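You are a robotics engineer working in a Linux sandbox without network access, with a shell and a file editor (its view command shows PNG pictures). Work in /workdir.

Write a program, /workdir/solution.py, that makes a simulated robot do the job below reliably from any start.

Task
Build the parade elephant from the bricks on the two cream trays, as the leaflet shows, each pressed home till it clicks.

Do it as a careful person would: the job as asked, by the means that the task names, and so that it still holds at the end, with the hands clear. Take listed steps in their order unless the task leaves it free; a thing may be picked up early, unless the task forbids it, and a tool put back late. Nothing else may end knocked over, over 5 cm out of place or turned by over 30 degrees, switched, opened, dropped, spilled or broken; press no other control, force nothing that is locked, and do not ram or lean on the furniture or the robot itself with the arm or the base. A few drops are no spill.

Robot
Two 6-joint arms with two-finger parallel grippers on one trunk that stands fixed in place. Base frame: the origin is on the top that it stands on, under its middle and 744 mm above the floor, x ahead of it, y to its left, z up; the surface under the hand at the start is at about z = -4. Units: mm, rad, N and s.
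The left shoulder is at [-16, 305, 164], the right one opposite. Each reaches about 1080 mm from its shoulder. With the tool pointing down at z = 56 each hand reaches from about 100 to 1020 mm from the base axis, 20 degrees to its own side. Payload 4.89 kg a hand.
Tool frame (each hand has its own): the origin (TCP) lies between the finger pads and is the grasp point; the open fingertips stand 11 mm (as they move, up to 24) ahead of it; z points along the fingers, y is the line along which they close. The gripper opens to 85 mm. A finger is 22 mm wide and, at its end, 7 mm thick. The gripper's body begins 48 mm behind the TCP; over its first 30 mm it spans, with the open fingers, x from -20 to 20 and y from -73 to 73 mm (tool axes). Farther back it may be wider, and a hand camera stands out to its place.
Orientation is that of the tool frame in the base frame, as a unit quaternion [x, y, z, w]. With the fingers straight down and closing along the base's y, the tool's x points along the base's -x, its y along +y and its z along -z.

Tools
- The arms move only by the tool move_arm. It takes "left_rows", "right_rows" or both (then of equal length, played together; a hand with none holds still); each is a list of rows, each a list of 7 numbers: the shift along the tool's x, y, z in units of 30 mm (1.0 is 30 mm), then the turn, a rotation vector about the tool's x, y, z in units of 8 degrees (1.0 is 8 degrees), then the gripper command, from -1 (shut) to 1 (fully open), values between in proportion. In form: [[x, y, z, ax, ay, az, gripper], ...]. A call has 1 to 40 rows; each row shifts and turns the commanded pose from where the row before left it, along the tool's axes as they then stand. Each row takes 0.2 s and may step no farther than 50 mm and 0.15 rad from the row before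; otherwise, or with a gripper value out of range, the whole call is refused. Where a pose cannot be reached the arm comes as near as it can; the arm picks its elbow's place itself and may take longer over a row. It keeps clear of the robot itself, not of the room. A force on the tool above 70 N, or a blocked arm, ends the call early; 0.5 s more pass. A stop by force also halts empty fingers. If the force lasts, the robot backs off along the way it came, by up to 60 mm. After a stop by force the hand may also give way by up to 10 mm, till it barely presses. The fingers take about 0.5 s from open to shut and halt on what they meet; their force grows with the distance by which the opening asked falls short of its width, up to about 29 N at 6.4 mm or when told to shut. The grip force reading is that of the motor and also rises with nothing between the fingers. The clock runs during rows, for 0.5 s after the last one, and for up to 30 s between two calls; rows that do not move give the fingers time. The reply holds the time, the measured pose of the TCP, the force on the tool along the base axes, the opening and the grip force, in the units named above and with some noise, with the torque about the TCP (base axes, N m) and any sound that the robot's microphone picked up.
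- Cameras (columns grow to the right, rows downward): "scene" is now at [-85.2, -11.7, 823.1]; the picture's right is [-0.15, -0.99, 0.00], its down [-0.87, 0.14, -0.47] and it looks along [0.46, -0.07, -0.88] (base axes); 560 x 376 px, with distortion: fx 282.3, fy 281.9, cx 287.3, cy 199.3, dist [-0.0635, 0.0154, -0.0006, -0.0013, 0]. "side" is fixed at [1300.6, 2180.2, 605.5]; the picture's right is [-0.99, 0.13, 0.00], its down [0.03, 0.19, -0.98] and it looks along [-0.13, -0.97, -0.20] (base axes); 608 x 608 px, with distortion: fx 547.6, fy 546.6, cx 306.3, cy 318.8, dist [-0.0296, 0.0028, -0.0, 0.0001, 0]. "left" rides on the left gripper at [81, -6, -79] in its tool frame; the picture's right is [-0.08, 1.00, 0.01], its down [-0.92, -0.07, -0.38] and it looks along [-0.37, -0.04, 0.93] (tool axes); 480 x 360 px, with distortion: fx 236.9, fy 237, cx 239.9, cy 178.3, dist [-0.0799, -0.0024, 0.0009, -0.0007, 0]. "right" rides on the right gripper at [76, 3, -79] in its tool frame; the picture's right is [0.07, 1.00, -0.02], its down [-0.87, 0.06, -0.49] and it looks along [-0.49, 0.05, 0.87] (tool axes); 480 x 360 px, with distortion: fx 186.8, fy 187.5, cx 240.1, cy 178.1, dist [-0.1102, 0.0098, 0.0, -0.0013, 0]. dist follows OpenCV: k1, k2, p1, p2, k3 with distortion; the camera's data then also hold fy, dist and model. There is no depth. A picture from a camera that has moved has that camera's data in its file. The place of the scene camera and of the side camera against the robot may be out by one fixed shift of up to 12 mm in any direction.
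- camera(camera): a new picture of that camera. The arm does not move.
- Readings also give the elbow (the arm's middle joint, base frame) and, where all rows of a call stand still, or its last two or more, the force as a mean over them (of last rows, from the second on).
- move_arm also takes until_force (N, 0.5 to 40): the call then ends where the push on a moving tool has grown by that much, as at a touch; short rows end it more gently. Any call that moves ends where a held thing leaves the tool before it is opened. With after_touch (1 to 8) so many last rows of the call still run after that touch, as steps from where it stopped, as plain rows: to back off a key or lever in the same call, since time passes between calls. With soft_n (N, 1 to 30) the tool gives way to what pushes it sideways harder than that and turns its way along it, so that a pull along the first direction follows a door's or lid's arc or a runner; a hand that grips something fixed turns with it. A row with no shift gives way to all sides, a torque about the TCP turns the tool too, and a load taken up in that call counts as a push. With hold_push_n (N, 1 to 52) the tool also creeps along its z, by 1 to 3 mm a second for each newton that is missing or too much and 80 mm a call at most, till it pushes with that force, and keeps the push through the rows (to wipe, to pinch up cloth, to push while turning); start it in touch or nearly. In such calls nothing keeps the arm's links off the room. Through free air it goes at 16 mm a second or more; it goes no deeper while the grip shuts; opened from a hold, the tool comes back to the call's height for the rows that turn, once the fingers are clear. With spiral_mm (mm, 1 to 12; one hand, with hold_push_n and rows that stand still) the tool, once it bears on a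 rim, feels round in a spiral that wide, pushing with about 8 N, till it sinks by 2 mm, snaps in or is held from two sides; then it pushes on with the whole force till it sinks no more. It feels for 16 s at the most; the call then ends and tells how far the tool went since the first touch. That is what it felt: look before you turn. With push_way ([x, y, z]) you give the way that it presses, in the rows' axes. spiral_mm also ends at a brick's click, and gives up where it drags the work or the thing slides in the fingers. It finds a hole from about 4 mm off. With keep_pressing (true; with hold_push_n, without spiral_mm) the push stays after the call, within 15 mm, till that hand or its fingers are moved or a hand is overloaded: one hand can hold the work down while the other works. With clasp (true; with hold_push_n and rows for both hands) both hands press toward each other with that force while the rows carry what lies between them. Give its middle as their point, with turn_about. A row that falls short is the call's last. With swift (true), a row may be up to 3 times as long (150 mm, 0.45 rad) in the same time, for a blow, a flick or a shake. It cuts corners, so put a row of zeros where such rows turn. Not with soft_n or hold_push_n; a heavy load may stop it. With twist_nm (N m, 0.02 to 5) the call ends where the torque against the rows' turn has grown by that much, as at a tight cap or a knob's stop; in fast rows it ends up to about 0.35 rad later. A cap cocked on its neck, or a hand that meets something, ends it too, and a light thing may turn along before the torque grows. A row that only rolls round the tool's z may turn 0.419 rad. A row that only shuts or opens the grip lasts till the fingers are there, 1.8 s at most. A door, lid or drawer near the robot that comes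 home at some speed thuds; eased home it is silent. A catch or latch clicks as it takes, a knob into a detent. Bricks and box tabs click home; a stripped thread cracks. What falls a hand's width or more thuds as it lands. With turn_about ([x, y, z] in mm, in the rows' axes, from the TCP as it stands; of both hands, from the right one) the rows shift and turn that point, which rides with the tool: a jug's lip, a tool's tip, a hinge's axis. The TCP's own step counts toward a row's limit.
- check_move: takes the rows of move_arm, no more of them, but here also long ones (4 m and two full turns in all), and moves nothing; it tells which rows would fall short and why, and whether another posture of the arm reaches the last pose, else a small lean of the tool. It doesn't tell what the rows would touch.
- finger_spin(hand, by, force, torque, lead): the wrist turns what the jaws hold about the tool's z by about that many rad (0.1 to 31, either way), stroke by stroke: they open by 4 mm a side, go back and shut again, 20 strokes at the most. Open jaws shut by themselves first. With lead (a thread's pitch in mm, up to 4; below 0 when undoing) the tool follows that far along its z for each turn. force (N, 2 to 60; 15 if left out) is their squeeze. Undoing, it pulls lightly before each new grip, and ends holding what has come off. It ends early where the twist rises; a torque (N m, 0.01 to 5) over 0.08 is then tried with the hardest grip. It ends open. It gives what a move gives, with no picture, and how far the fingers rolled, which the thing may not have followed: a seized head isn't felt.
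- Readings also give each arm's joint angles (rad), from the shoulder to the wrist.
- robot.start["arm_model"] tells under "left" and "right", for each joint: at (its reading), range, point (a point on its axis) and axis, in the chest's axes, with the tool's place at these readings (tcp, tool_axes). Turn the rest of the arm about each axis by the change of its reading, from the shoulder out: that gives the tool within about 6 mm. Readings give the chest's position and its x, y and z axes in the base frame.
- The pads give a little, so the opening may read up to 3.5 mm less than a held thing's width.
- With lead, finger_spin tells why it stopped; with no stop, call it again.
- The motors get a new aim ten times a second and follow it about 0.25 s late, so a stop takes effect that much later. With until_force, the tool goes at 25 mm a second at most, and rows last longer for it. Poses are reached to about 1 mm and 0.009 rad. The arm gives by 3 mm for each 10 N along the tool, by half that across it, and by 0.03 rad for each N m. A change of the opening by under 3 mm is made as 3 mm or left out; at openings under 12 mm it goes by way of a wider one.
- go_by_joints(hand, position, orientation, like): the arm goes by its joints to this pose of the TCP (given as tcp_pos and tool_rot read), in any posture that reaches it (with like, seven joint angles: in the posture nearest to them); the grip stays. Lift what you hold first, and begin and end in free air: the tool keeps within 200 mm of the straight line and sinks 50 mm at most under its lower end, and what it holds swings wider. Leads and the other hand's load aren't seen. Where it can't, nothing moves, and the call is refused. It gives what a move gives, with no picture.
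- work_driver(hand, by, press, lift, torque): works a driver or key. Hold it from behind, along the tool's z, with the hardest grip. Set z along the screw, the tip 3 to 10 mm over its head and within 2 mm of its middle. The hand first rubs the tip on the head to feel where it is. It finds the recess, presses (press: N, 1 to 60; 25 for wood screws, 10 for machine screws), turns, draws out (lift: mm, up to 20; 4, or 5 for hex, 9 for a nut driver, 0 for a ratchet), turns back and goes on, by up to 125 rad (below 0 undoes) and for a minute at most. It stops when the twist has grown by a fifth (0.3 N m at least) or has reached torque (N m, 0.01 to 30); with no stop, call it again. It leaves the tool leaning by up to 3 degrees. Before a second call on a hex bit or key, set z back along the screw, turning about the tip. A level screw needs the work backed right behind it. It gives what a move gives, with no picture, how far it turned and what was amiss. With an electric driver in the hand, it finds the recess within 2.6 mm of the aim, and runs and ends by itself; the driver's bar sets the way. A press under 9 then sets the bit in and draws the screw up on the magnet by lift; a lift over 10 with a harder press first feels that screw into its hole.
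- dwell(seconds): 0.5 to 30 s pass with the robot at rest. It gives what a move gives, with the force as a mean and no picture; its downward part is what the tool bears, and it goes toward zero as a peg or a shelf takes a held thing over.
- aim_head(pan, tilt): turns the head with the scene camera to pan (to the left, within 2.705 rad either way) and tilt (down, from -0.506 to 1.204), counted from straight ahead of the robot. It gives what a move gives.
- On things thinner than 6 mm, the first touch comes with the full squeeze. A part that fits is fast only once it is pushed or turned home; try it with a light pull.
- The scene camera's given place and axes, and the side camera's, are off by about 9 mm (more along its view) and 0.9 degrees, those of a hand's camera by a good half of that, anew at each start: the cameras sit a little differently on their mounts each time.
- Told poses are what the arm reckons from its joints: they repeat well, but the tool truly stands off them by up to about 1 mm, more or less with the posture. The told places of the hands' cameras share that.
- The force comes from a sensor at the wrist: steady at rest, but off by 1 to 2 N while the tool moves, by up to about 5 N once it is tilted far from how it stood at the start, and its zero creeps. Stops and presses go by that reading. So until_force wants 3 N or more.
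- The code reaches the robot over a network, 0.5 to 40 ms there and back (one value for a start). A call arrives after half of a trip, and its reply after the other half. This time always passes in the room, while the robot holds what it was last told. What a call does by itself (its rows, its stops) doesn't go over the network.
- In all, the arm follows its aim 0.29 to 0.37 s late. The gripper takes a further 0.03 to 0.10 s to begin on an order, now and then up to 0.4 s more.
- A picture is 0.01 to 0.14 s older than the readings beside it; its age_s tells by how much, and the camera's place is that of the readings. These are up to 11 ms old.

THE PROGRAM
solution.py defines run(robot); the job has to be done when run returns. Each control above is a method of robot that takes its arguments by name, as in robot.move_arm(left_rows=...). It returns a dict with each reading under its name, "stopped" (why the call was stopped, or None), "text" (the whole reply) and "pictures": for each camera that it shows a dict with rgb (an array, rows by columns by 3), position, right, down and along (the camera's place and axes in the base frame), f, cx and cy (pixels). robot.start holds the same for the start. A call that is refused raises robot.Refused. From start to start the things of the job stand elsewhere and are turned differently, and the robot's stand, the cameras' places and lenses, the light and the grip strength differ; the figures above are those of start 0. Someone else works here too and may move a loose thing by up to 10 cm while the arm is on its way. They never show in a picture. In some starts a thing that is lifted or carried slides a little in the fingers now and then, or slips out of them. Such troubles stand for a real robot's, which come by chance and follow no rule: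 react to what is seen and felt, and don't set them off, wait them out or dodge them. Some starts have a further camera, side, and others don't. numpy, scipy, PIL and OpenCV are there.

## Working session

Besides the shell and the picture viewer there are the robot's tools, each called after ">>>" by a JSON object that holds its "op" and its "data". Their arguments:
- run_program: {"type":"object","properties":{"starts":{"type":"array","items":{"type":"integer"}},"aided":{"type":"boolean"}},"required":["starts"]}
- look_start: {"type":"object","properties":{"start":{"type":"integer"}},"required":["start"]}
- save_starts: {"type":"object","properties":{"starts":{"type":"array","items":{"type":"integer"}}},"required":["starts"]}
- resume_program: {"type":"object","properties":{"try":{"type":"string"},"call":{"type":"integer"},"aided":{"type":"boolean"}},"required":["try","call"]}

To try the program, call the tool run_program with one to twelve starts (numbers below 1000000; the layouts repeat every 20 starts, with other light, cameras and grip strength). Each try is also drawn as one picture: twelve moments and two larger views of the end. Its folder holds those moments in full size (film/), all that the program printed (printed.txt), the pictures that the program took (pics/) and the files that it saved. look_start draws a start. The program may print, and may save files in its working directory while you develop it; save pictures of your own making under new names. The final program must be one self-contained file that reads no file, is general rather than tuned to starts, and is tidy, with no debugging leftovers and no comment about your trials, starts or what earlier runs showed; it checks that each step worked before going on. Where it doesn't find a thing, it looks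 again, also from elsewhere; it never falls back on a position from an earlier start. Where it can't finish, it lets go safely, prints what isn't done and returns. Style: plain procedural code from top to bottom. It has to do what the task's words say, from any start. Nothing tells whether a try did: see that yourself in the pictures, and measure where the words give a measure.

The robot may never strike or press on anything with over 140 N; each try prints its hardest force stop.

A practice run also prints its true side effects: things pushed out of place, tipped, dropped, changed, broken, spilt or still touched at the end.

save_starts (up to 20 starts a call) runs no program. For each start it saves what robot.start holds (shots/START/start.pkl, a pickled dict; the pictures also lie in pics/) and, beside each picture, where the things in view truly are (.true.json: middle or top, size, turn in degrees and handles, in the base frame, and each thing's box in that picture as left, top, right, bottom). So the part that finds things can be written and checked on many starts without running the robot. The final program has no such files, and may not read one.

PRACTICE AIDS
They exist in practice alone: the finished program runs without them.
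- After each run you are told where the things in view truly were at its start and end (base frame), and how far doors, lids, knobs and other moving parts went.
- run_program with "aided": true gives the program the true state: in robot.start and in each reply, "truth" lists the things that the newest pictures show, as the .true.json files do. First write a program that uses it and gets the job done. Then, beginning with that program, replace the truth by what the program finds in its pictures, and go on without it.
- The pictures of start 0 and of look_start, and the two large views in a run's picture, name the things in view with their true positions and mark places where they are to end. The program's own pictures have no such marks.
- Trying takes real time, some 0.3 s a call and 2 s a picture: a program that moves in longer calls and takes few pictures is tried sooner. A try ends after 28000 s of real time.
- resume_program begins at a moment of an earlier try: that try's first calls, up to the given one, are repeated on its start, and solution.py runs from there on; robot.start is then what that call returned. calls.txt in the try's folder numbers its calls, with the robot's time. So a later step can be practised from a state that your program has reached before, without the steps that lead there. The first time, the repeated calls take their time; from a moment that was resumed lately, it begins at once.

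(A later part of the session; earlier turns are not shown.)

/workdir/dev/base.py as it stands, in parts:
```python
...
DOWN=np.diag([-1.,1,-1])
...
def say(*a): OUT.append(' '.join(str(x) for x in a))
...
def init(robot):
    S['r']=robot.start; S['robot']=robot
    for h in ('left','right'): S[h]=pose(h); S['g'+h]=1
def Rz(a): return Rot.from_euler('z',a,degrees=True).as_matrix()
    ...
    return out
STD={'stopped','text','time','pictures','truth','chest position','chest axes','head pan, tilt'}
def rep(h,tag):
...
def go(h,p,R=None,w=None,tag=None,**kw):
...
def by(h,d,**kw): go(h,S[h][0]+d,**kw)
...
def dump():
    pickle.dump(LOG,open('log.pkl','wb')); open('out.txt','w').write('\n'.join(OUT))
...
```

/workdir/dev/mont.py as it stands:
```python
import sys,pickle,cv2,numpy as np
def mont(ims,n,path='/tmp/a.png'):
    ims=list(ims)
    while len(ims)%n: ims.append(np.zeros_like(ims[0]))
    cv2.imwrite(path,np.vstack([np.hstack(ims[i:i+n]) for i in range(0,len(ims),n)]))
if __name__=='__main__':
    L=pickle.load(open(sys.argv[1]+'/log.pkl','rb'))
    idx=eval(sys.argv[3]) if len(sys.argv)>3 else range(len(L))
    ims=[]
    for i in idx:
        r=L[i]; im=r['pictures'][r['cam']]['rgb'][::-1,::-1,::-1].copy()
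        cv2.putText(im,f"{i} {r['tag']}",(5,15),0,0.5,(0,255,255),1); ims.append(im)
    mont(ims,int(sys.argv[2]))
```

View /tmp/a.png

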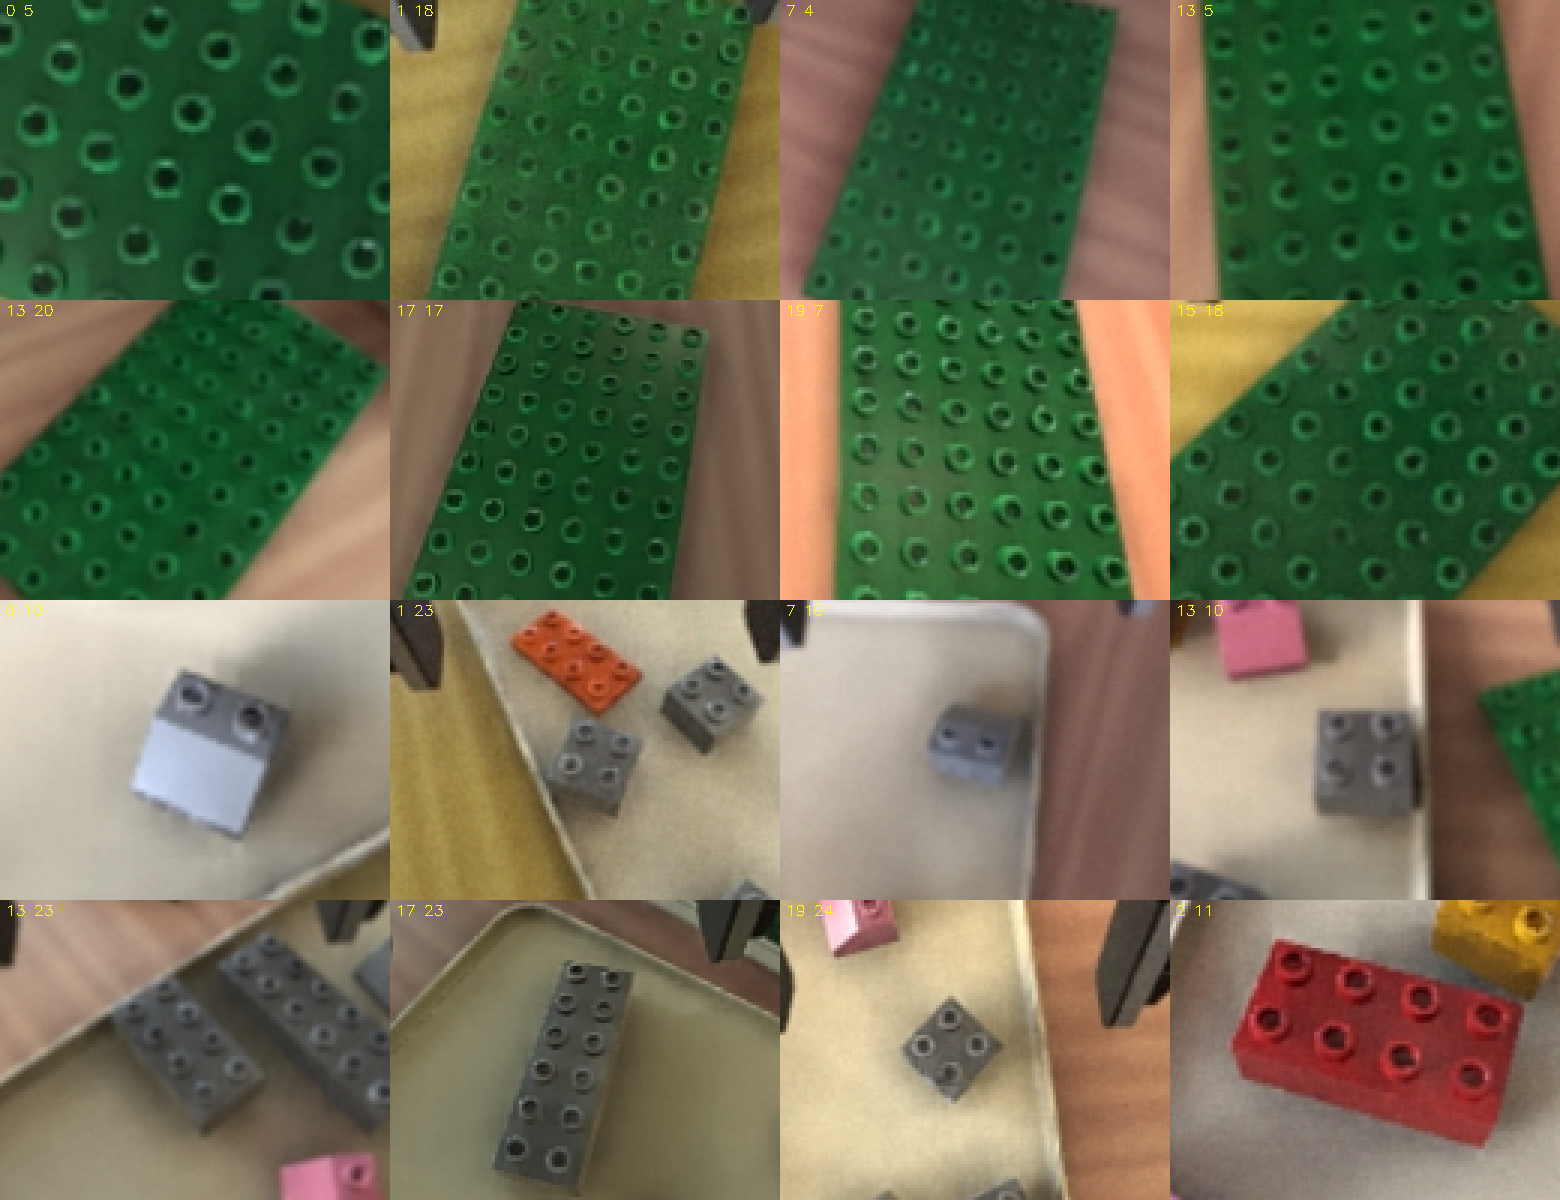

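```bash
cd /workdir/dev; cat > p1_model.py <<'E'
"""Builds the leaflet's parade elephant on the green plate.

The hand cameras are calibrated on the plate.  Parts are found, and measured in the fingers,
by fitting drawings of their known shapes to the pictures.  Units: mm, degrees, N.
"""
import functools
import itertools

import cv2
import numpy as np
from scipy.optimize import least_squares
from scipy.spatial import ConvexHull
from scipy.spatial.transform import Rotation

# ---------------------------------------------------------------- the kit and the leaflet

PITCH, BRICK, THIN = 16.0, 19.2, 6.4
STUD_HEIGHT, STUD_RADIUS, HOLE_RADIUS = 4.2, 4.6, 3.1
SLOPE_LIP = 5.0
TRAY_FLOOR, TRAY_RIM = 4.0, 16.0

# kind: colour, studs along x, studs along y, height, whether it slopes down toward +x
KINDS = {
    'base': ('green', 10, 6, THIN, False),
    'grey 2x2': ('grey', 2, 2, BRICK, False),
    'grey 2x4': ('grey', 4, 2, BRICK, False),
    'grey 2x6': ('grey', 6, 2, BRICK, False),
    'grey slope': ('grey', 2, 2, BRICK, True),
    'pink slope': ('pink', 2, 2, BRICK, True),
    'red 2x4': ('red', 4, 2, BRICK, False),
    'yellow 2x2': ('yellow', 2, 2, BRICK, False),
    'red plate': ('red', 2, 2, THIN, False),
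    'orange plate': ('orange', 4, 2, THIN, False),
}

# leaflet step, kind, middle in studs from the plate's middle, layer, turn on the plate
LEAFLET = [
    (2, 'grey 2x2', -3, 0, 0, 0), (2, 'grey 2x2', 1, 0, 0, 0), (2, 'grey 2x2', 4, 0, 0, 0),
    (3, 'grey 2x2', -3, 0, 1, 0), (3, 'grey 2x2', 1, 0, 1, 0), (3, 'grey 2x2', 4, 0, 1, 0),
    (4, 'grey 2x2', 4, 0, 2, 0), (4, 'grey 2x6', -1, 0, 2, 0),
    (5, 'red 2x4', -1, 0, 3, 90),
    (6, 'grey 2x4', 3, 0, 3, 0), (6, 'grey slope', -3, 0, 3, 180),
    (7, 'pink slope', 2, -1, 4, -90), (7, 'pink slope', 2, 1, 4, 90),
    (8, 'yellow 2x2', -1, 0, 4, 0), (8, 'grey slope', 4, 0, 4, 0),
    (9, 'red plate', 2, 0, 5, 0), (9, 'orange plate', -1, 0, 5, 90),
]

# ---------------------------------------------------------------- geometry


def frame(position=(0, 0, 0), turn=(0, 0, 0)):
    """4x4 pose from a position and a rotation vector."""
    pose = np.eye(4)
    pose[:3, :3] = cv2.Rodrigues(np.radians(np.array(turn, float)))[0]
    pose[:3, 3] = position
    return pose


def turn_of(pose):
    return Rotation.from_matrix(pose[:3, :3]).as_rotvec(degrees=True)


def yaw_of(pose):
    return np.degrees(np.arctan2(pose[1, 0], pose[0, 0]))


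def wrap(angle, period=360.0):
    return (angle + period / 2) % period - period / 2


def apply(pose, points):
    return np.asarray(points, float) @ pose[:3, :3].T + pose[:3, 3]


inv, norm = np.linalg.inv, np.linalg.norm


def box(xs, ys, zs):
    return np.array(list(itertools.product(xs, ys, zs)), float)


def planes_of(corners):
    return np.unique(ConvexHull(corners).equations.round(6) + 0.0, axis=0)


@functools.cache
def shape(kind):
    """Corners, face planes and stud feet of a part; its origin is the middle of its underside."""
    _, nx, ny, height, sloped = KINDS[kind]
    a, b = nx * PITCH / 2 - 0.1, ny * PITCH / 2 - 0.1
    corners = box((-a, a), (-b, b), (0, height))
    studs = box((np.arange(nx) - (nx - 1) / 2) * PITCH, (np.arange(ny) - (ny - 1) / 2) * PITCH, [height])
    if sloped:
        corners = np.vstack([box([-a], (-b, b), (0, height)), box([0], (-b, b), [height]),
                             box([a], (-b, b), (0, SLOPE_LIP))])
        studs = studs[studs[:, 0] < 0]
    return corners, planes_of(corners), studs


def tip_ahead(opening):
    """How far the fingertips stand ahead of the TCP."""
    return np.sqrt(57.1 ** 2 - (opening / 2 - 4.9) ** 2) - 32.9


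def gripper_solids(opening):
    """Corners of the convex pieces of the gripper, in the tool frame."""
    y, tip = opening / 2, tip_ahead(opening)
    finger = np.vstack([box((-11, 11), (y, y + 7.5), [tip]), box((-11, 11), (y, y + 15), (tip - 20, tip - 38))])
    links = np.vstack([box((-19.5, 19.5), (y + 1, y + 31), [tip - 38]), box((-20, 20), (4, 73), [-78])])
    body = np.vstack([box((-20, 20), (-40, 40), [-48]), box((-40, 40), (-45, 45), [-80])])
    return [finger, finger * (1, -1, 1), links, links * (1, -1, 1), body]


def cast(planes, origin, rays):
    """Distance along each ray to a convex solid (inf where it misses), and the face met."""
    slope = rays @ planes[:, :3].T.astype(np.float32)
    slope[slope == 0] = 1e-9
    reach = -(planes[:, :3] @ origin + planes[:, 3]).astype(np.float32) / slope
    entries = np.where(slope < 0, reach, -np.inf)
    near, far = entries.max(-1), np.where(slope > 0, reach, np.inf).min(-1)
    return np.where((near < far) & (near > 0), near, np.inf), entries.argmax(-1)


# ---------------------------------------------------------------- drawing parts and fitting them to pictures

SHADES = 14
FINE = 3


def project(view, points):
    p = apply(inv(view['pose']), points)
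    depth = np.maximum(p[..., 2], 0.5 * np.hypot(p[..., 0], p[..., 1]) + 1e-6)
    x, y = p[..., 0] / depth, p[..., 1] / depth
    fx, fy, cx, cy, k1, k2, p1, p2, k3 = view['lens']
    r2 = x * x + y * y
    radial = 1 + r2 * (k1 + r2 * (k2 + r2 * k3))
    return np.stack([fx * (x * radial + 2 * p1 * x * y + p2 * (r2 + 2 * x * x)) + cx,
                     fy * (y * radial + 2 * p2 * x * y + p1 * (r2 + 2 * y * y)) + cy], -1)


@functools.cache
def pixel_rays(lens, rows, columns):
    fx, fy, cx, cy = lens[:4]
    grid = np.dstack(np.meshgrid(np.arange(columns), np.arange(rows))).astype(float).reshape(-1, 1, 2)
    flat = cv2.undistortPointsIter(grid, np.array([[fx, 0, cx], [0, fy, cy], [0, 0, 1]]), np.array(lens[4:]),
                                   None, None, (cv2.TERM_CRITERIA_COUNT, 40, 0))
    return np.dstack([flat.reshape(rows, columns, 2), np.ones((rows, columns))]).astype(np.float32)


def grow(mask, pixels):
    disc = cv2.getStructuringElement(cv2.MORPH_ELLIPSE, (2 * pixels + 1, 2 * pixels + 1))
    return cv2.dilate(mask.astype(np.uint8), disc) > 0


def smooth(image, sigma):
    return cv2.GaussianBlur(image.astype(np.float32), (0, 0), sigma).reshape(image.shape)


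def make_view(picture, tool, opening, correction, blur):
    """A hand camera's picture with its corrected pose and the pixels that the gripper leaves free."""
    told = frame(picture['position'])
    told[:3, :3] = Rotation.from_matrix(np.array([picture[k] for k in ('right', 'down', 'along')]).T).as_matrix()
    lens = (picture['f'], picture.get('fy', picture['f']), picture['cx'], picture['cy'], *picture.get('dist', [0] * 5))
    rgb = np.asarray(picture['rgb'], np.float32)
    rays = pixel_rays(lens, *rgb.shape[:2])
    mount = inv(tool) @ told @ correction
    coarse = rays[::2, ::2] @ mount[:3, :3].T.astype(np.float32)
    hidden = np.any([np.isfinite(cast(planes_of(solid), mount[:3, 3], coarse)[0])
                     for solid in gripper_solids(opening)], 0)
    hidden = cv2.resize(hidden.astype(np.uint8), rgb.shape[1::-1], interpolation=cv2.INTER_NEAREST)
    free = ~grow(hidden, 3) & (norm(rays[..., :2], axis=-1) < 1.55)
    return {'rgb': rgb, 'rays': rays, 'lens': lens, 'told': told, 'pose': told @ correction,
            'tool': tool, 'free': free, 'blur': blur}


def window(view, parts, margin):
    """The rows and columns of the picture that hold these parts, or None."""
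    pixels = np.vstack([project(view, apply(pose, shape(kind)[0] + (0, 0, lift)))
                        for kind, pose in parts for lift in (0, STUD_HEIGHT)])
    low = np.maximum(np.floor(pixels.min(0)) - margin, 0).astype(int)
    high = np.minimum(np.ceil(pixels.max(0)) + margin + 1, view['rgb'].shape[1::-1]).astype(int)
    return (slice(low[1], high[1]), slice(low[0], high[0])) if (high - low).min() > 2 else None


def cast_part(kind, origin, rays):
    """Distance and shade number (face, stud ring, hole, stud wall) for rays given in the part's frame."""
    _, planes, studs = shape(kind)
    depth, shade = cast(planes, origin, rays)
    foot = studs[0, 2]
    rise = np.where(np.abs(rays[..., 2]) < 1e-4, -1e-4, rays[..., 2])
    to_top, to_foot = (foot + STUD_HEIGHT - origin[2]) / rise, (foot - origin[2]) / rise
    flat = rays[..., :2]
    middle = origin[:2] + flat * ((to_top + to_foot) / 2)[..., None]
    stud = np.clip(np.round((middle - studs[0, :2]) / PITCH) * PITCH + studs[0, :2], studs[0, :2], studs[-1, :2])
    start = origin[:2] - stud
    a, b = (flat ** 2).sum(-1) + 1e-9, (flat * start).sum(-1)
    square = b * b - a * ((start ** 2).sum(-1) - STUD_RADIUS ** 2)
    root = np.sqrt(np.maximum(square, 0))
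    near = np.maximum((-b - root) / a, np.minimum(to_top, to_foot))
    met = (square > 0) & (near < np.minimum((-b + root) / a, np.maximum(to_top, to_foot))) & (near < depth) & (near > 0)
    entry = start[met] + flat[met] * near[met, None]
    floor = norm(start[met] + flat[met] * to_foot[met, None], axis=-1) < HOLE_RADIUS
    top = np.where(norm(entry, axis=-1) > HOLE_RADIUS, 7, 8 + floor)
    shade[met] = np.where(near[met] == to_top[met], top, 10 + (entry[:, 0] > 0) + 2 * (entry[:, 1] > 0))
    depth[met] = near[met]
    return depth, shade


def draw(view, parts, area, fine=FINE):
    """Label picture (0 is background) and depth of the parts in an area, with fine x fine samples a pixel."""
    rays = cv2.resize(view['rays'][area], None, fx=fine, fy=fine, interpolation=cv2.INTER_LINEAR)
    labels, depth = np.zeros(rays.shape[:2], int), np.full(rays.shape[:2], np.inf, np.float32)
    for number, (kind, pose) in enumerate(parts):
        own = window(view, [(kind, pose)], 5 if kind == 'base' else 2)
        if own is None:
            continue
        own = tuple(slice(max(o.start - w.start, 0) * fine, max(o.stop - w.start, 0) * fine) for o, w in zip(own, area))
        if labels[own].size:
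            camera = (inv(pose) @ view['pose']).astype(np.float32)
            distance, shade = cast_part(kind, camera[:3, 3], rays[own] @ camera[:3, :3].T)
            front = distance < depth[own]
            depth[own][front] = distance[front]
            labels[own][front] = 1 + number * SHADES + shade[front]
    return labels, depth


def paint(view, parts, area):
    """The parts drawn in the shades that suit the picture best: drawing, cover and depth."""
    labels, depth = draw(view, parts, area)
    seen, free = view['rgb'][area], view['free'][area]
    rows, columns = free.shape
    present = np.bincount(labels.ravel()) > 0
    present[0] = True
    count = present.sum()
    pixel = np.arange(rows * columns).reshape(rows, columns).repeat(FINE, 0).repeat(FINE, 1)
    share = np.bincount((pixel * count + (np.cumsum(present) - 1)[labels]).ravel(), minlength=rows * columns * count)
    share = smooth(share.reshape(rows, columns, count), view['blur']) / FINE ** 2
    cover = 1 - share[..., 0]
    outside = ((cover < 0.02) & free)[..., None]
    behind = ((smooth(seen * outside, 1.5) + 1e-3 * smooth(seen * outside, 5))
              / (smooth(outside, 1.5) + 1e-3 * smooth(outside, 5) + 1e-12))
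    drawing = behind * share[..., :1]
    used = free & (cover > 0.02)
    basis, wanted = share[used][:, 1:].astype(float), (seen - drawing)[used]
    if used.any():
        mean = wanted.sum(0) / basis.sum()
        shades = np.linalg.solve(basis.T @ basis + 0.3 * np.eye(count - 1), basis.T @ wanted + 0.3 * mean)
        drawing = drawing + share[..., 1:] @ shades.astype(np.float32)
    depth = cv2.erode(np.minimum(depth[FINE // 2::FINE, FINE // 2::FINE], 1e4), np.ones((5, 5), np.uint8))
    return drawing, cover, depth


def mismatch(view, parts, pivot):
    """Normal equations for a small move of the parts (shift and turn in the pivot's axes), and how alike they look."""
    area = window(view, parts, 7)
    if area is None:
        return np.zeros((6, 6)), np.zeros(6), 0.0
    drawing, cover, depth = paint(view, parts, area)
    used = view['free'][area] & (depth < 1e4)
    if used.sum() < 30:
        return np.zeros((6, 6)), np.zeros(6), 0.0
    points = apply(inv(pivot) @ view['pose'], view['rays'][area][used] * depth[used, None])
    pixels = project(view, apply(pivot, points))
    by_row, by_column = np.gradient(drawing, axis=(0, 1))
    stack = np.zeros(drawing.shape + (8,), np.float32)
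    for axis, step in enumerate(np.eye(6) * 0.01):
        flow = (project(view, apply(pivot @ frame(step[:3], step[3:]), points)) - pixels) / 0.01
        stack[used, :, axis] = -by_column[used] * flow[:, :1] - by_row[used] * flow[:, 1:]
    stack[used, :, 6], stack[used, :, 7] = view['rgb'][area][used], drawing[used]
    stack = stack.reshape(*used.shape, 24)
    detail = (stack[used] - smooth(stack, 2.0)[used] / smooth(used, 2.0)[used, None]).reshape(-1, 3, 8)
    detail -= GREY_DISCOUNT * detail.mean(1, keepdims=True)
    change, seen, drawn = detail[..., :6], detail[..., 6], detail[..., 7]
    error = ((seen - drawn) ** 2).sum(1)
    local = np.zeros(used.shape, np.float32)
    local[used] = error
    weight = 1 / (smooth(local, 2.0)[used] / smooth(used, 2.0)[used] + np.median(error) + 1)
    weighted = (change * weight[:, None, None]).reshape(-1, 6).astype(float)
    likeness = (seen * drawn).sum() / np.sqrt((seen ** 2).sum() * (drawn ** 2).sum() + 1e-6)
    return weighted.T @ change.reshape(-1, 6), weighted.T @ (seen - drawn).ravel(), likeness

GREY_DISCOUNT = 0.5
FLAT = (50, 50, 0, 0, 0, 50)
FREE = (50, 50, 50, 50, 50, 50)


def fit(views, parts, pose, leeway=FLAT, rounds=10):
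    """Moves a rigid group of parts, given in the frame pose, till it matches the views.

    leeway says how far each shift and turn may be expected to go.  Gives the pose and the likeness (1 at best).
    """
    stiffness = np.diag(1 / np.maximum(leeway, 1e-4) ** 2)
    moved, likeness = np.zeros(6), 0.0
    for _ in range(rounds):
        terms = [mismatch(view, [(kind, pose @ place) for kind, place in parts], pose) for view in views]
        normal, pull, likeness = (sum(term[i] for term in terms) for i in range(3))
        step = np.linalg.solve(normal + stiffness, pull - stiffness @ moved)
        step /= max(1.0, np.abs(step).max() / 3)
        pose, moved = pose @ frame(step[:3], step[3:]), moved + step
        if np.abs(step).max() < 0.03:
            break
    return pose, likeness / len(views)


def on_level(view, pixels, level):
    """Where the rays of these pixels (columns, rows) meet the height level."""
    rays = view['rays'][pixels[..., 1], pixels[..., 0]] @ view['pose'][:3, :3].T
    origin = view['pose'][:3, 3]
    return origin + rays * ((level - origin[2]) / np.minimum(rays[..., 2:], -0.05))

E
cat > ds.py <<'E'
import pickle,numpy as np,cv2,time
from scipy.spatial.transform import Rotation
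np.set_printoptions(precision=2,suppress=True,linewidth=200)
STARTS=(0,1,2,4,6,7,9,13,15,17,18,19)
def load(s,run='007'): return pickle.load(open(f'/workdir/runs/{run}_start{s}/log.pkl','rb'))
def toolof(r):
    h=r['cam']; T=np.eye(4); T[:3,3]=r['read'][h+'_tcp_pos']; T[:3,:3]=Rotation.from_quat(r['read'][h+'_tool_rot']).as_matrix(); return T
def viewof(M,r,corr=np.eye(4),blur=0.7):
    h=r['cam']; return M.make_view(r['pictures'][h],toolof(r),r['read'][h+'_grip_width'],corr,blur)
def show(a,k=3): return cv2.resize(np.clip(a,0,255).astype('uint8')[::-1,::-1,::-1],None,fx=k,fy=k,interpolation=cv2.INTER_NEAREST)
def pad(a,h,w):
    o=np.zeros((h,w,3),'uint8'); a=a[:h,:w]; o[:a.shape[0],:a.shape[1]]=a; return o
E
cat > t1.py <<'E'
import p1_model as M
from p1_model import *
from ds import *
from mont import mont
def coarse(v,z):
    r,g,b=np.moveaxis(smooth(v['rgb'],0.8),-1,0)
    m=((g>1.25*r+3)&(g>1.15*b+3)&v['free']).astype('uint8')
    cs=cv2.findContours(m,cv2.RETR_EXTERNAL,cv2.CHAIN_APPROX_NONE)[0]
    c=max(cs,key=cv2.contourArea)[:,0]
    (x,y),(a,b),t=cv2.minAreaRect(on_level(v,c,z+5)[:,:2].astype('f'))
    return frame((x,y,z),(0,0,t if a>b else t+90)),(a,b)
if __name__=='__main__':
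  ims=[]
  for s,i in ((0,5),(7,4),(17,17)):
    r=load(s)[i]; v=viewof(M,r)
    P,sz=coarse(v,-4)
    t=time.time(); Q,l=fit([v],[('base',np.eye(4))],P,FREE,20); print(sz,P[:3,3],Q[:3,3],turn_of(inv(P)@Q),l,time.time()-t)
    a=window(v,[('base',Q)],7); d,c,_=paint(v,[('base',Q)],a)
    ims+=[pad(show(v['rgb']*(0.5+0.5*v['free'][...,None])+60*~v['free'][...,None],1),400,480),pad(show(v['rgb'][a]),400,480),pad(show(d),400,480)]
  mont(ims,3)
E
python3 t1.py
```

```text
(94.99193572998047, 158.45811462402344) [ 300.04 -104.1    -4.  ] [ 299.97 -104.02   -6.38] [-0.18  0.45  0.04] 0.7977322 1.5499374866485596
(159.35523986816406, 95.16677856445312) [224.4 -63.6  -4. ] [224.82 -63.56  -4.16] [-0.37  0.69  0.06] 0.8378956 0.2629249095916748
(157.17724609375, 94.11518096923828) [287.72  28.79  -4.  ] [287.85  27.72  -8.14] [-0.01  0.83 -0.14] 0.79683065 0.34630322456359863
```

View /tmp/a.png

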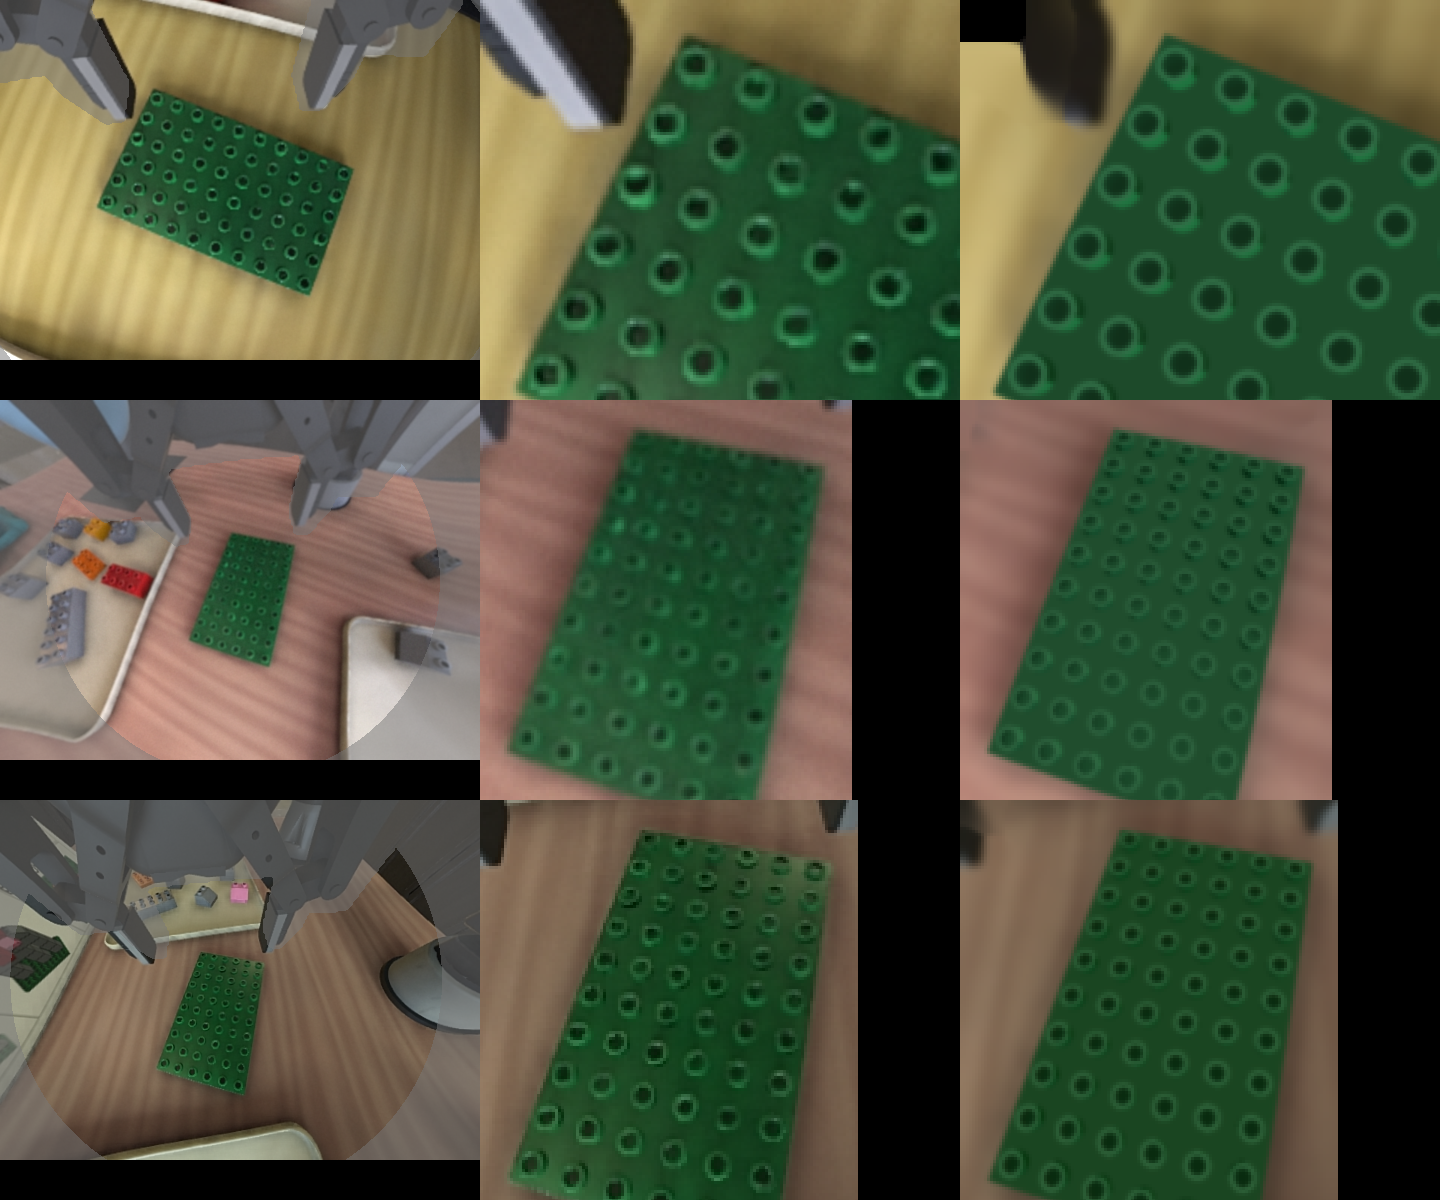

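```bash
cd /workdir/dev; cat > t2.py <<'E'
import p1_model as M
from p1_model import *
from ds import *
from t1 import coarse
B=[('base',np.eye(4))]
V=[]
for s,i in ((0,5),(0,4),(0,7),(2,5),(2,4),(19,7),(17,17),(15,18)):
    r=load(s)[i]; v=viewof(M,r); P,_=coarse(v,-4); Q,l=fit([v],B,P,FREE,20)
    ls=[]
    for b in (0.3,0.4,0.5,0.6,0.7,0.85,1.0):
        v['blur']=b; ls.append(mismatch(v,[('base',Q)],Q)[2])
    v['blur']=(0.3,0.4,0.5,0.6,0.7,0.85,1.0)[np.argmax(ls)]; print(s,i,v['blur'],max(ls)); V.append((v,Q))
def ev(): return np.mean([fit([v],B,Q,FREE,3)[1] for v,Q in V])
for name,vals in (('STUD_RADIUS',(4.2,4.4,4.6,4.8,5)),('HOLE_RADIUS',(2.5,2.8,3.1,3.4)),('STUD_HEIGHT',(3.6,4.0,4.4,4.8))):
    sc=[]
    for x in vals: setattr(M,name,x); sc.append(ev())
    setattr(M,name,vals[np.argmax(sc)]); print(name,vals,np.round(np.array(sc)*100,2))
E
python3 t2.py; cat > t3.py <<'E'
import p1_model as M,sys
from p1_model import *
from ds import *
from t1 import coarse
B=[('base',np.eye(4))]
def calib(V,Q,level=None):
    pts=shape('base')[2][::7]
    px=[project(v,apply(q,pts)) for v,q in zip(V,Q)]
    flip=[0 if abs(wrap(yaw_of(q)-yaw_of(Q[0])))<90 else 180 for q in Q]
    def res(x):
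        C=frame(x[:3],x[3:6])
        r=[(project(dict(v,pose=v['told']@C),apply(frame(x[6:9],(0,0,x[9]+f)),pts))-p).ravel() for v,p,f in zip(V,px,flip)]
        return np.concatenate(r+[x[:3]/30,x[3:6]/3]+([[10*(x[8]-level)]] if level is not None else []))
    o=least_squares(res,np.r_[np.zeros(6),Q[0][:3,3],yaw_of(Q[0])])
    return frame(o.x[:3],o.x[3:6]),frame(o.x[6:9],(0,0,o.x[9])),o
if __name__=='__main__':
  out={}
  for s in STARTS:
    L=load(s)
    for h in ('left','right'):
        R=[r for r in L if r['cam']==h and r['tag']=='plate']
        tr=lambda r:[t for t in r['truth'] if 'base' in t['name']][0]
        R=[r for r in R if tr(r)['centre']==tr(R[-1])['centre']]
        V=[viewof(M,r) for r in R]; F=[fit([v],B,coarse(v,-4)[0],FREE,15) for v in V]
        bl=(0.35,0.5,0.65,0.8,1.0,1.2); blur=bl[np.argmax([sum(mismatch(dict(v,blur=b),[('base',f[0])],f[0])[2] for v,f in zip(V[-2:],F[-2:])) for b in bl])]
        C,P,o=calib(V,[f[0] for f in F])
        V=[viewof(M,r,C,blur) for r in R]; F=[fit([v],B,P,FREE,6) for v in V]
        C,P,o=calib(V,[f[0] for f in F])
        V=[viewof(M,r,C,blur) for r in R]; G=[inv(P)@fit([v],B,P,FLAT,4)[0] for v in V]
        print(s,h[0],blur,o.x[:6],P[:3,3],'%.2f'%wrap(yaw_of(P),180),tr(R[-1])['centre'][:2],tr(R[-1])['foot_top_z'][0],'touch %.1f'%(R[-1]['touch'][2]-P[2,3]),'rms %.2f'%np.sqrt(np.mean(o.fun**2)),'l %.2f'%min(f[1] for f in F),np.array([norm(g[:3,3]) for g in G]))
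        out[s,h]=(C,blur,P)
  pickle.dump(out,open('cal007.pkl','wb'))
E
time python3 t3.py | sed 's/  */ /g'
```

```text
0 5 1.0 0.8249929
0 4 1.0 0.8258038
0 7 1.0 0.8495562
2 5 1.0 0.84017545
2 4 0.85 0.85092735
19 7 0.85 0.8840789
17 17 0.7 0.797023
15 18 1.0 0.88146645
STUD_RADIUS (4.2, 4.4, 4.6, 4.8, 5) [85.19 85.17 84.45 83.01 80.96]
HOLE_RADIUS (2.5, 2.8, 3.1, 3.4) [81.19 84.06 85.19 84.41]
STUD_HEIGHT (3.6, 4.0, 4.4, 4.8) [84.33 84.94 85.35 85.53]
0 l 1.2 [ 4.56 0.31 -2.12 -0.35 -0.26 0.5 ] [ 304.02 -104.45 -4.62] -11.69 [304.0, -105.0] -4.0 touch 34.7 rms 0.11 l 0.83 [0.03 0.05 0.09 0.05 0.2 ]
0 r 0.8 [ 7.45 5.07 -3.53 0. 0.3 -0.58] [ 304.26 -104.17 -4.96] -10.53 [304.0, -105.0] -4.0 touch 36.0 rms 0.11 l 0.82 [0.05 0.03 0.12 0.07 0.2 ]
1 l 0.65 [ 6.03 0.51 -5.35 -0.32 -0.18 0.76] [318.84 -35.03 -6. ] -25.76 [320.0, -35.0] -7.0 touch 34.0 rms 0.09 l 0.79 [0.08 0.09 0.04 0.09 0.02]
1 r 0.8 [ 5.24 4. -0.88 0.38 -0.58 0.73] [319.14 -34.8 -10.38] -26.09 [320.0, -35.0] -7.0 touch 38.2 rms 0.14 l 0.81 [0.07 0.05 0.21 0.07 0.2 ]
2 l 0.8 [ 1.49 -0.02 2.99 0.14 0.36 0.75] [422.23 -17.51 -3.11] -31.05 [422.0, -17.0] -3.0 touch 34.5 rms 0.24 l 0.83 [0.18 0.09 0.29 0.18 0.36]
2 r 1.0 [-1.13 4.33 0.91 -0.37 0.09 0.67] [421.66 -16.22 -3.71] -32.14 [422.0, -17.0] -3.0 touch 35.8 rms 0.12 l 0.89 [0.03 0.07 0.15 0.02 0.36]
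4 l 0.8 [ 1.86 2.91 -1.88 -0.29 0.33 0.62] [378.49 27.76 -3.5 ] 26.80 [380.0, 28.0] -4.0 touch 34.2 rms 0.10 l 0.82 [0.06 0.06 0.15 0.05 0.07]
4 r 0.8 [-4.63 -1.89 -3.9 0.18 0.03 0.5 ] [379.08 28.04 -5.26] 27.06 [380.0, 28.0] -4.0 touch 36.3 rms 0.10 l 0.82 [0.03 0.03 0.24 0.03 0.04]
6 l 0.8 [ 1.2 -3.04 -8.89 -0.53 0.26 -0.09] [283.47 -32.71 -1.64] -8.35 [283.0, -33.0] 0.0 touch 36.2 rms 0.08 l 0.80 [0.03 0.01 0.08 0.04 0.14]
6 r 0.8 [-9.69 0.09 0.62 -0.02 0.18 0.68] [283.8 -32.69 -0.38] -8.95 [284.0, -32.0] 0.0 touch 34.9 rms 0.11 l 0.82 [0.13 0.08 0.03 0.07 0.21]
7 l 1.2 [-0.6 -3.91 -4.4 0.21 0.17 0.47] [230.61 -61.26 -1.34] 4.90 [230.0, -61.0] 0.0 touch 35.8 rms 0.15 l 0.82 [0.12 0.07 0.18 0.1 0.09]
7 r 0.65 [ 5.02 -5.95 -9.17 -0.03 -0.23 0.55] [230.4 -60.91 -0.61] 3.79 [230.0, -61.0] 0.0 touch 35.3 rms 0.11 l 0.81 [0.09 0.1 0.17 0.02 0.08]
9 l 1.2 [-1.68 4.1 5.38 0.5 0.63 0.06] [256.56 -1.35 -8.75] 35.72 [257.0, -2.0] -6.0 touch 37.2 rms 0.20 l 0.87 [0.17 0.1 0.23 0.23 0.22]
9 r 1.0 [-3.77 3.66 -1.82 -0.03 0.21 0.18] [257.55 -0.3 -6.59] 35.68 [257.0, -1.0] -6.0 touch 34.9 rms 0.12 l 0.85 [0.08 0.06 0.12 0.05 0.11]
13 l 1.2 [-2.12 1.87 -4.38 -0.58 -0.56 4.48] [343.34 0.2 -4.52] -73.89 [344.0, -1.0] -6.0 touch 32.7 rms 1.15 l 0.28 [1.5 0.82 1.13 0.89 1.07]
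13 r 1.2 [ -5.23 0.75 -11.92 -0.61 0.36 -3.06] [345.11 0.72 -1.36] -65.68 [344.0, -1.0] -6.0 touch 29.6 rms 0.72 l 0.06 [0.52 0.55 1.29 0.84 0.67]
15 l 0.65 [-5.16 3.67 -0.13 -0.1 0.06 -0.54] [386.1 -70.25 -2.28] -45.64 [386.0, -71.0] -1.0 touch 35.7 rms 0.08 l 0.84 [0.11 0.07 0.09 0.11 0.07]
15 r 1.0 [ 2.54 1.87 -1.99 -0.47 0.53 0.96] [385.74 -70.37 -3.3 ] -46.92 [386.0, -71.0] -1.0 touch 35.7 rms 0.14 l 0.88 [0.13 0.14 0.06 0.1 0.06]
17 l 0.65 [ 1.06 3.95 0.59 -0.11 0.49 0.22] [280.66 20.74 -5.48] 76.39 [281.0, 21.0] -6.0 touch 33.9 rms 0.07 l 0.76 [0.05 0.02 0.1 0.02 0.13]
17 r 0.65 [-7.77 7.68 2.68 0.37 0.08 0.69] [280.74 20.88 -7.1 ] 75.87 [281.0, 21.0] -6.0 touch 35.4 rms 0.09 l 0.80 [0.03 0.05 0.09 0.04 0.22]
18 l 1.0 [ 2.19 -0.69 -6.45 0.26 0.2 0.62] [270.49 -9.82 -2.96] -40.92 [270.0, -9.0] -3.0 touch 35.2 rms 0.12 l 0.86 [0.1 0.03 0.21 0.1 0.32]
18 r 1.2 [-2.45 -3.84 8.14 -0.37 -0.35 0.56] [270.36 -9.5 -3.14] -41.21 [270.0, -10.0] -3.0 touch 35.1 rms 0.18 l 0.84 [0.11 0.1 0.23 0.09 0.25]
19 l 1.0 [ 4.41 -0.75 -5.4 0.6 -0.75 0.44] [ 381.93 -132.36 -3.15] 77.05 [381.0, -132.0] -1.0 touch 26.8 rms 0.10 l 0.88 [0.06 0.1 0.03 0.15]
19 r 0.8 [-10.63 -3.37 -6.71 -0.75 0.08 0.13] [ 382.41 -130.68 -2.13] 78.12 [381.0, -132.0] -1.0 touch 25.1 rms 0.16 l 0.86 [0.14 0.28 0.4 0.13 0.22]
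real	2m9.783s
user	2m15.071s
sys	0m4.178s
```

```bash
cd /workdir/dev
sed -i 's/^STUD_HEIGHT, STUD_RADIUS, HOLE_RADIUS = .*/STUD_HEIGHT, STUD_RADIUS, HOLE_RADIUS = 4.5, 4.3, 3.1/; s/'"'"'base'"'"': ('"'"'green'"'"', 10, 6, THIN/'"'"'base'"'"': ('"'"'green'"'"', 10, 6, 6.0/' p1_model.py
cat > t4.py <<'E'
import p1_model as M,sys
from p1_model import *
from ds import *
from mont import mont
cal=pickle.load(open('cal007.pkl','rb'))
def ortho(v,z,res=2):
    X,Y=np.meshgrid(np.arange(640,-60,-res),np.arange(600,-700,-res),indexing='ij')
    m=project(v,np.dstack([X,Y,np.full(X.shape,z)])).astype('f')
    return cv2.remap(v['rgb'],m,None,cv2.INTER_LINEAR),cv2.remap(v['free'].astype('uint8'),m,None,cv2.INTER_NEAREST)>0
im=np.full((700,1300,3),255,'uint8'); O=[]
col={'grey':(90,90,90),'red':(0,0,255),'pink':(255,0,255),'yellow':(0,200,230),'green':(0,150,0),'wood':(30,80,140),'tray':(255,200,0)}
def lc(c): l=np.log(c+5.); return np.array([l[...,0]-l[...,1],l[...,2]-l[...,1],l.mean(-1)]).T
def dot(d,n):
    cv2.circle(im,(int(250+d[0]*200),int(150-d[1]*250)),1,col[n],-1)
    cv2.circle(im,(int(1100+(d[1]-d[0])*400),int(150-d[2]*300)),1,col[n],-1) if d[1]-d[0]>-0.9 else 0
for s in STARTS:
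    if s==13: continue
    L=load(s); os=[]; tc={'left':[],'right':[]}
    for r in L:
        C,b,P=cal[s,r['cam']]; v=viewof(M,r,C,b)
        if r['tag']=='survey':
            o,k=ortho(v,P[2,3]+16); o[~k]=np.nan; os.append(o)
        def samp(p,rad):
            g=np.array(p)+box(np.linspace(-rad,rad,7),np.linspace(-rad,rad,7),[0]); u=project(v,g).round().astype(int)
            if (u<0).any() or (u>=[480,360]).any() or not v['free'][u[:,1],u[:,0]].all(): return None
            return np.median(v['rgb'][u[:,1],u[:,0]],0)
        T=r['truth']; bs=[t for t in T if 'base' not in t['name'] and t['foot_top_z'][0]>P[2,3]+3 and t['centre'][0]>160]
        tr=[]
        for sg in (1,-1):
            c=np.array([t['centre'] for t in bs if (t['centre'][1]-P[1,3])*sg>0])
            if len(c)<3: continue
            rng=np.random.default_rng(0)
            for w in rng.dirichlet(np.ones(len(c))*.4,30):
                p=w@c
                if norm(c-p,axis=1).min()>42:
                    x=samp(p-[0,0,12],3)
                    if x is not None: tr.append(lc(x))
        if len(tr)<4: continue
        ref=np.median(tr,0); tc[r['cam']].append(ref)
        for x in tr[::3]: dot(x-ref,'tray')
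        for t in T:
            x=samp(t['centre'],9)
            if x is not None: dot(lc(x)-ref,t['name'].split()[0])
        x=samp(P[:3,3]+[-125,0,0],10)
        if x is not None: dot(lc(x)-ref,'wood')
    if s<5: print(s,[(np.mean(x,0),np.std(x,0)) for x in tc.values()])
    if s in (1,6,7,18): O.append(np.nan_to_num(np.nanmedian(os,0)).astype('uint8')[:,:,::-1])
cv2.imwrite('/tmp/a.png',np.vstack([im,np.hstack(O[:2]),np.hstack(O[2:])]))
E
python3 t4.py 2>&1 | grep -v -i -e warn -e nanmed
```

```text
  return _methods._mean(a, axis=axis, dtype=dtype,
  ret = ret.dtype.type(ret / rcount)
  ret = _var(a, axis=axis, dtype=dtype, out=out, ddof=ddof,
  arrmean = um.true_divide(arrmean, div, out=arrmean,
  ret = ret.dtype.type(ret / rcount)
0 [(array([ 0.16, -0.25,  5.18], dtype=float32), array([0.25, 0.35, 0.48], dtype=float32)), (array([ 0.07, -0.11,  5.28], dtype=float32), array([0.07, 0.08, 0.26], dtype=float32))]
1 [(np.float64(nan), np.float64(nan)), (array([ 0.05, -0.15,  5.23], dtype=float32), array([0.02, 0.03, 0.05], dtype=float32))]
2 [(array([ 0.03, -0.06,  5.38], dtype=float32), array([0.  , 0.01, 0.08], dtype=float32)), (array([ 0.12, -0.03,  5.27], dtype=float32), array([0.04, 0.05, 0.19], dtype=float32))]
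4 [(array([ 0.04, -0.04,  5.38], dtype=float32), array([0.04, 0.04, 0.21], dtype=float32)), (array([ 0.11, -0.15,  5.21], dtype=float32), array([0.06, 0.08, 0.21], dtype=float32))]
```

View /tmp/a.png

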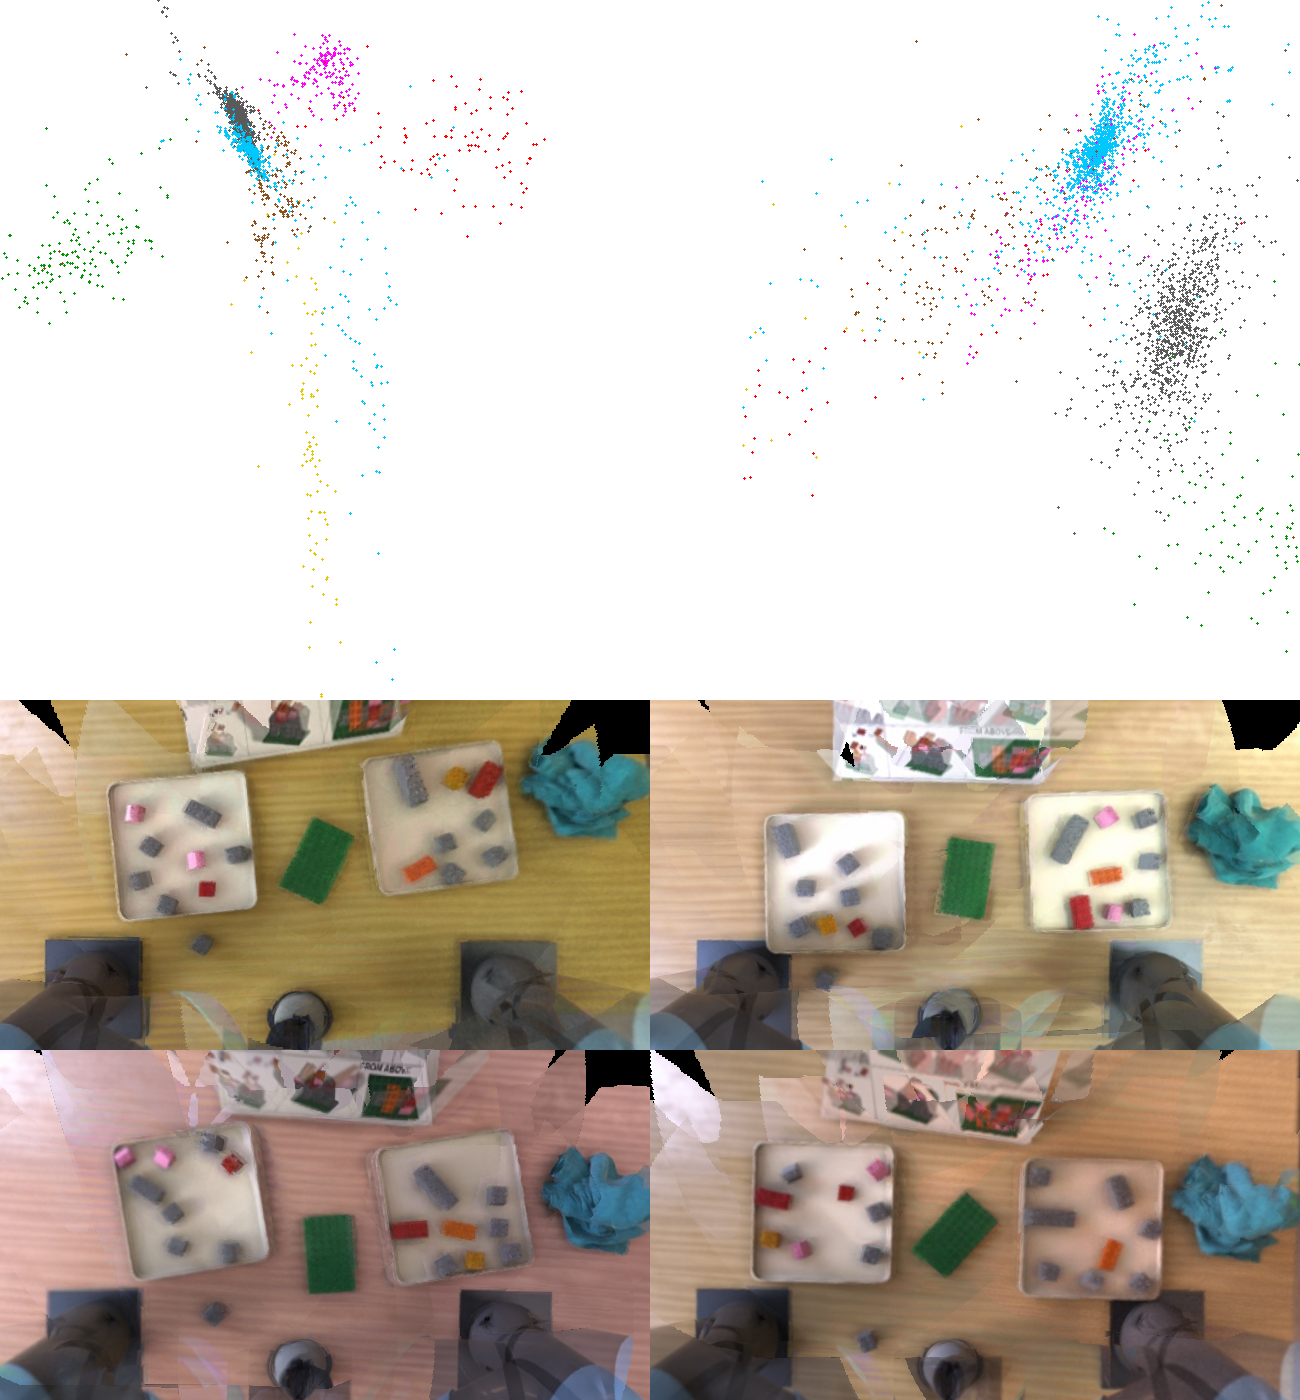

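```bash
cd /workdir && cat dev/base.py - > solution.py <<'E'
def run(robot):
    init(robot); h='left'
    np.set_printoptions(suppress=True,linewidth=250)
    go('right',[400,-650,300],DOWN)
    go(h,[400,0,290],DOWN)
    P=np.array([440,-60,60.])
    go(h,P,w=32)
    for name,up,step,kw in (('fast',8,45,{}),('slow',4,0.5,{}),('uf',4,1,{'until_force':5}),('big',30,45,{})):
        E=[]
        for d in (0,0,0,0.2,0.4,0.6,0.8,1.0,1.2,1.4,1.6,1.8,2.0):
            go(h,P+[d,0,up]); go(h,P+[d,0,0],step=step,**kw); E.append(pose(h)[0]-P)
        say(name,'\n',np.round(E,1).T)
    E=[]
    for d in list(np.arange(2,6,0.2))+list(np.arange(6,2,-0.2)):
        go(h,P+[d,0,0]); E.append(pose(h)[0]-P)
    say('walk\n',np.round(E,1).T)
    E=[]
    for d in np.arange(0,10,0.4):
        go(h,P+[2,0,-d]); E.append(pose(h)[0]-P)
    say('walkz\n',np.round(E,1).T)
    for p in ([440,-60],[280,190],[280,33],[304,-105]):
        go(h,[*p,70],Rz(90)@DOWN,w=32 if p[1]!=33 else 10)
        go(h,[*p,10],step=2,until_force=4); by(h,[0,0,-2],tag='touch'); go(h,[*p,70])
    dump()
E
```

```text
(no output)
```

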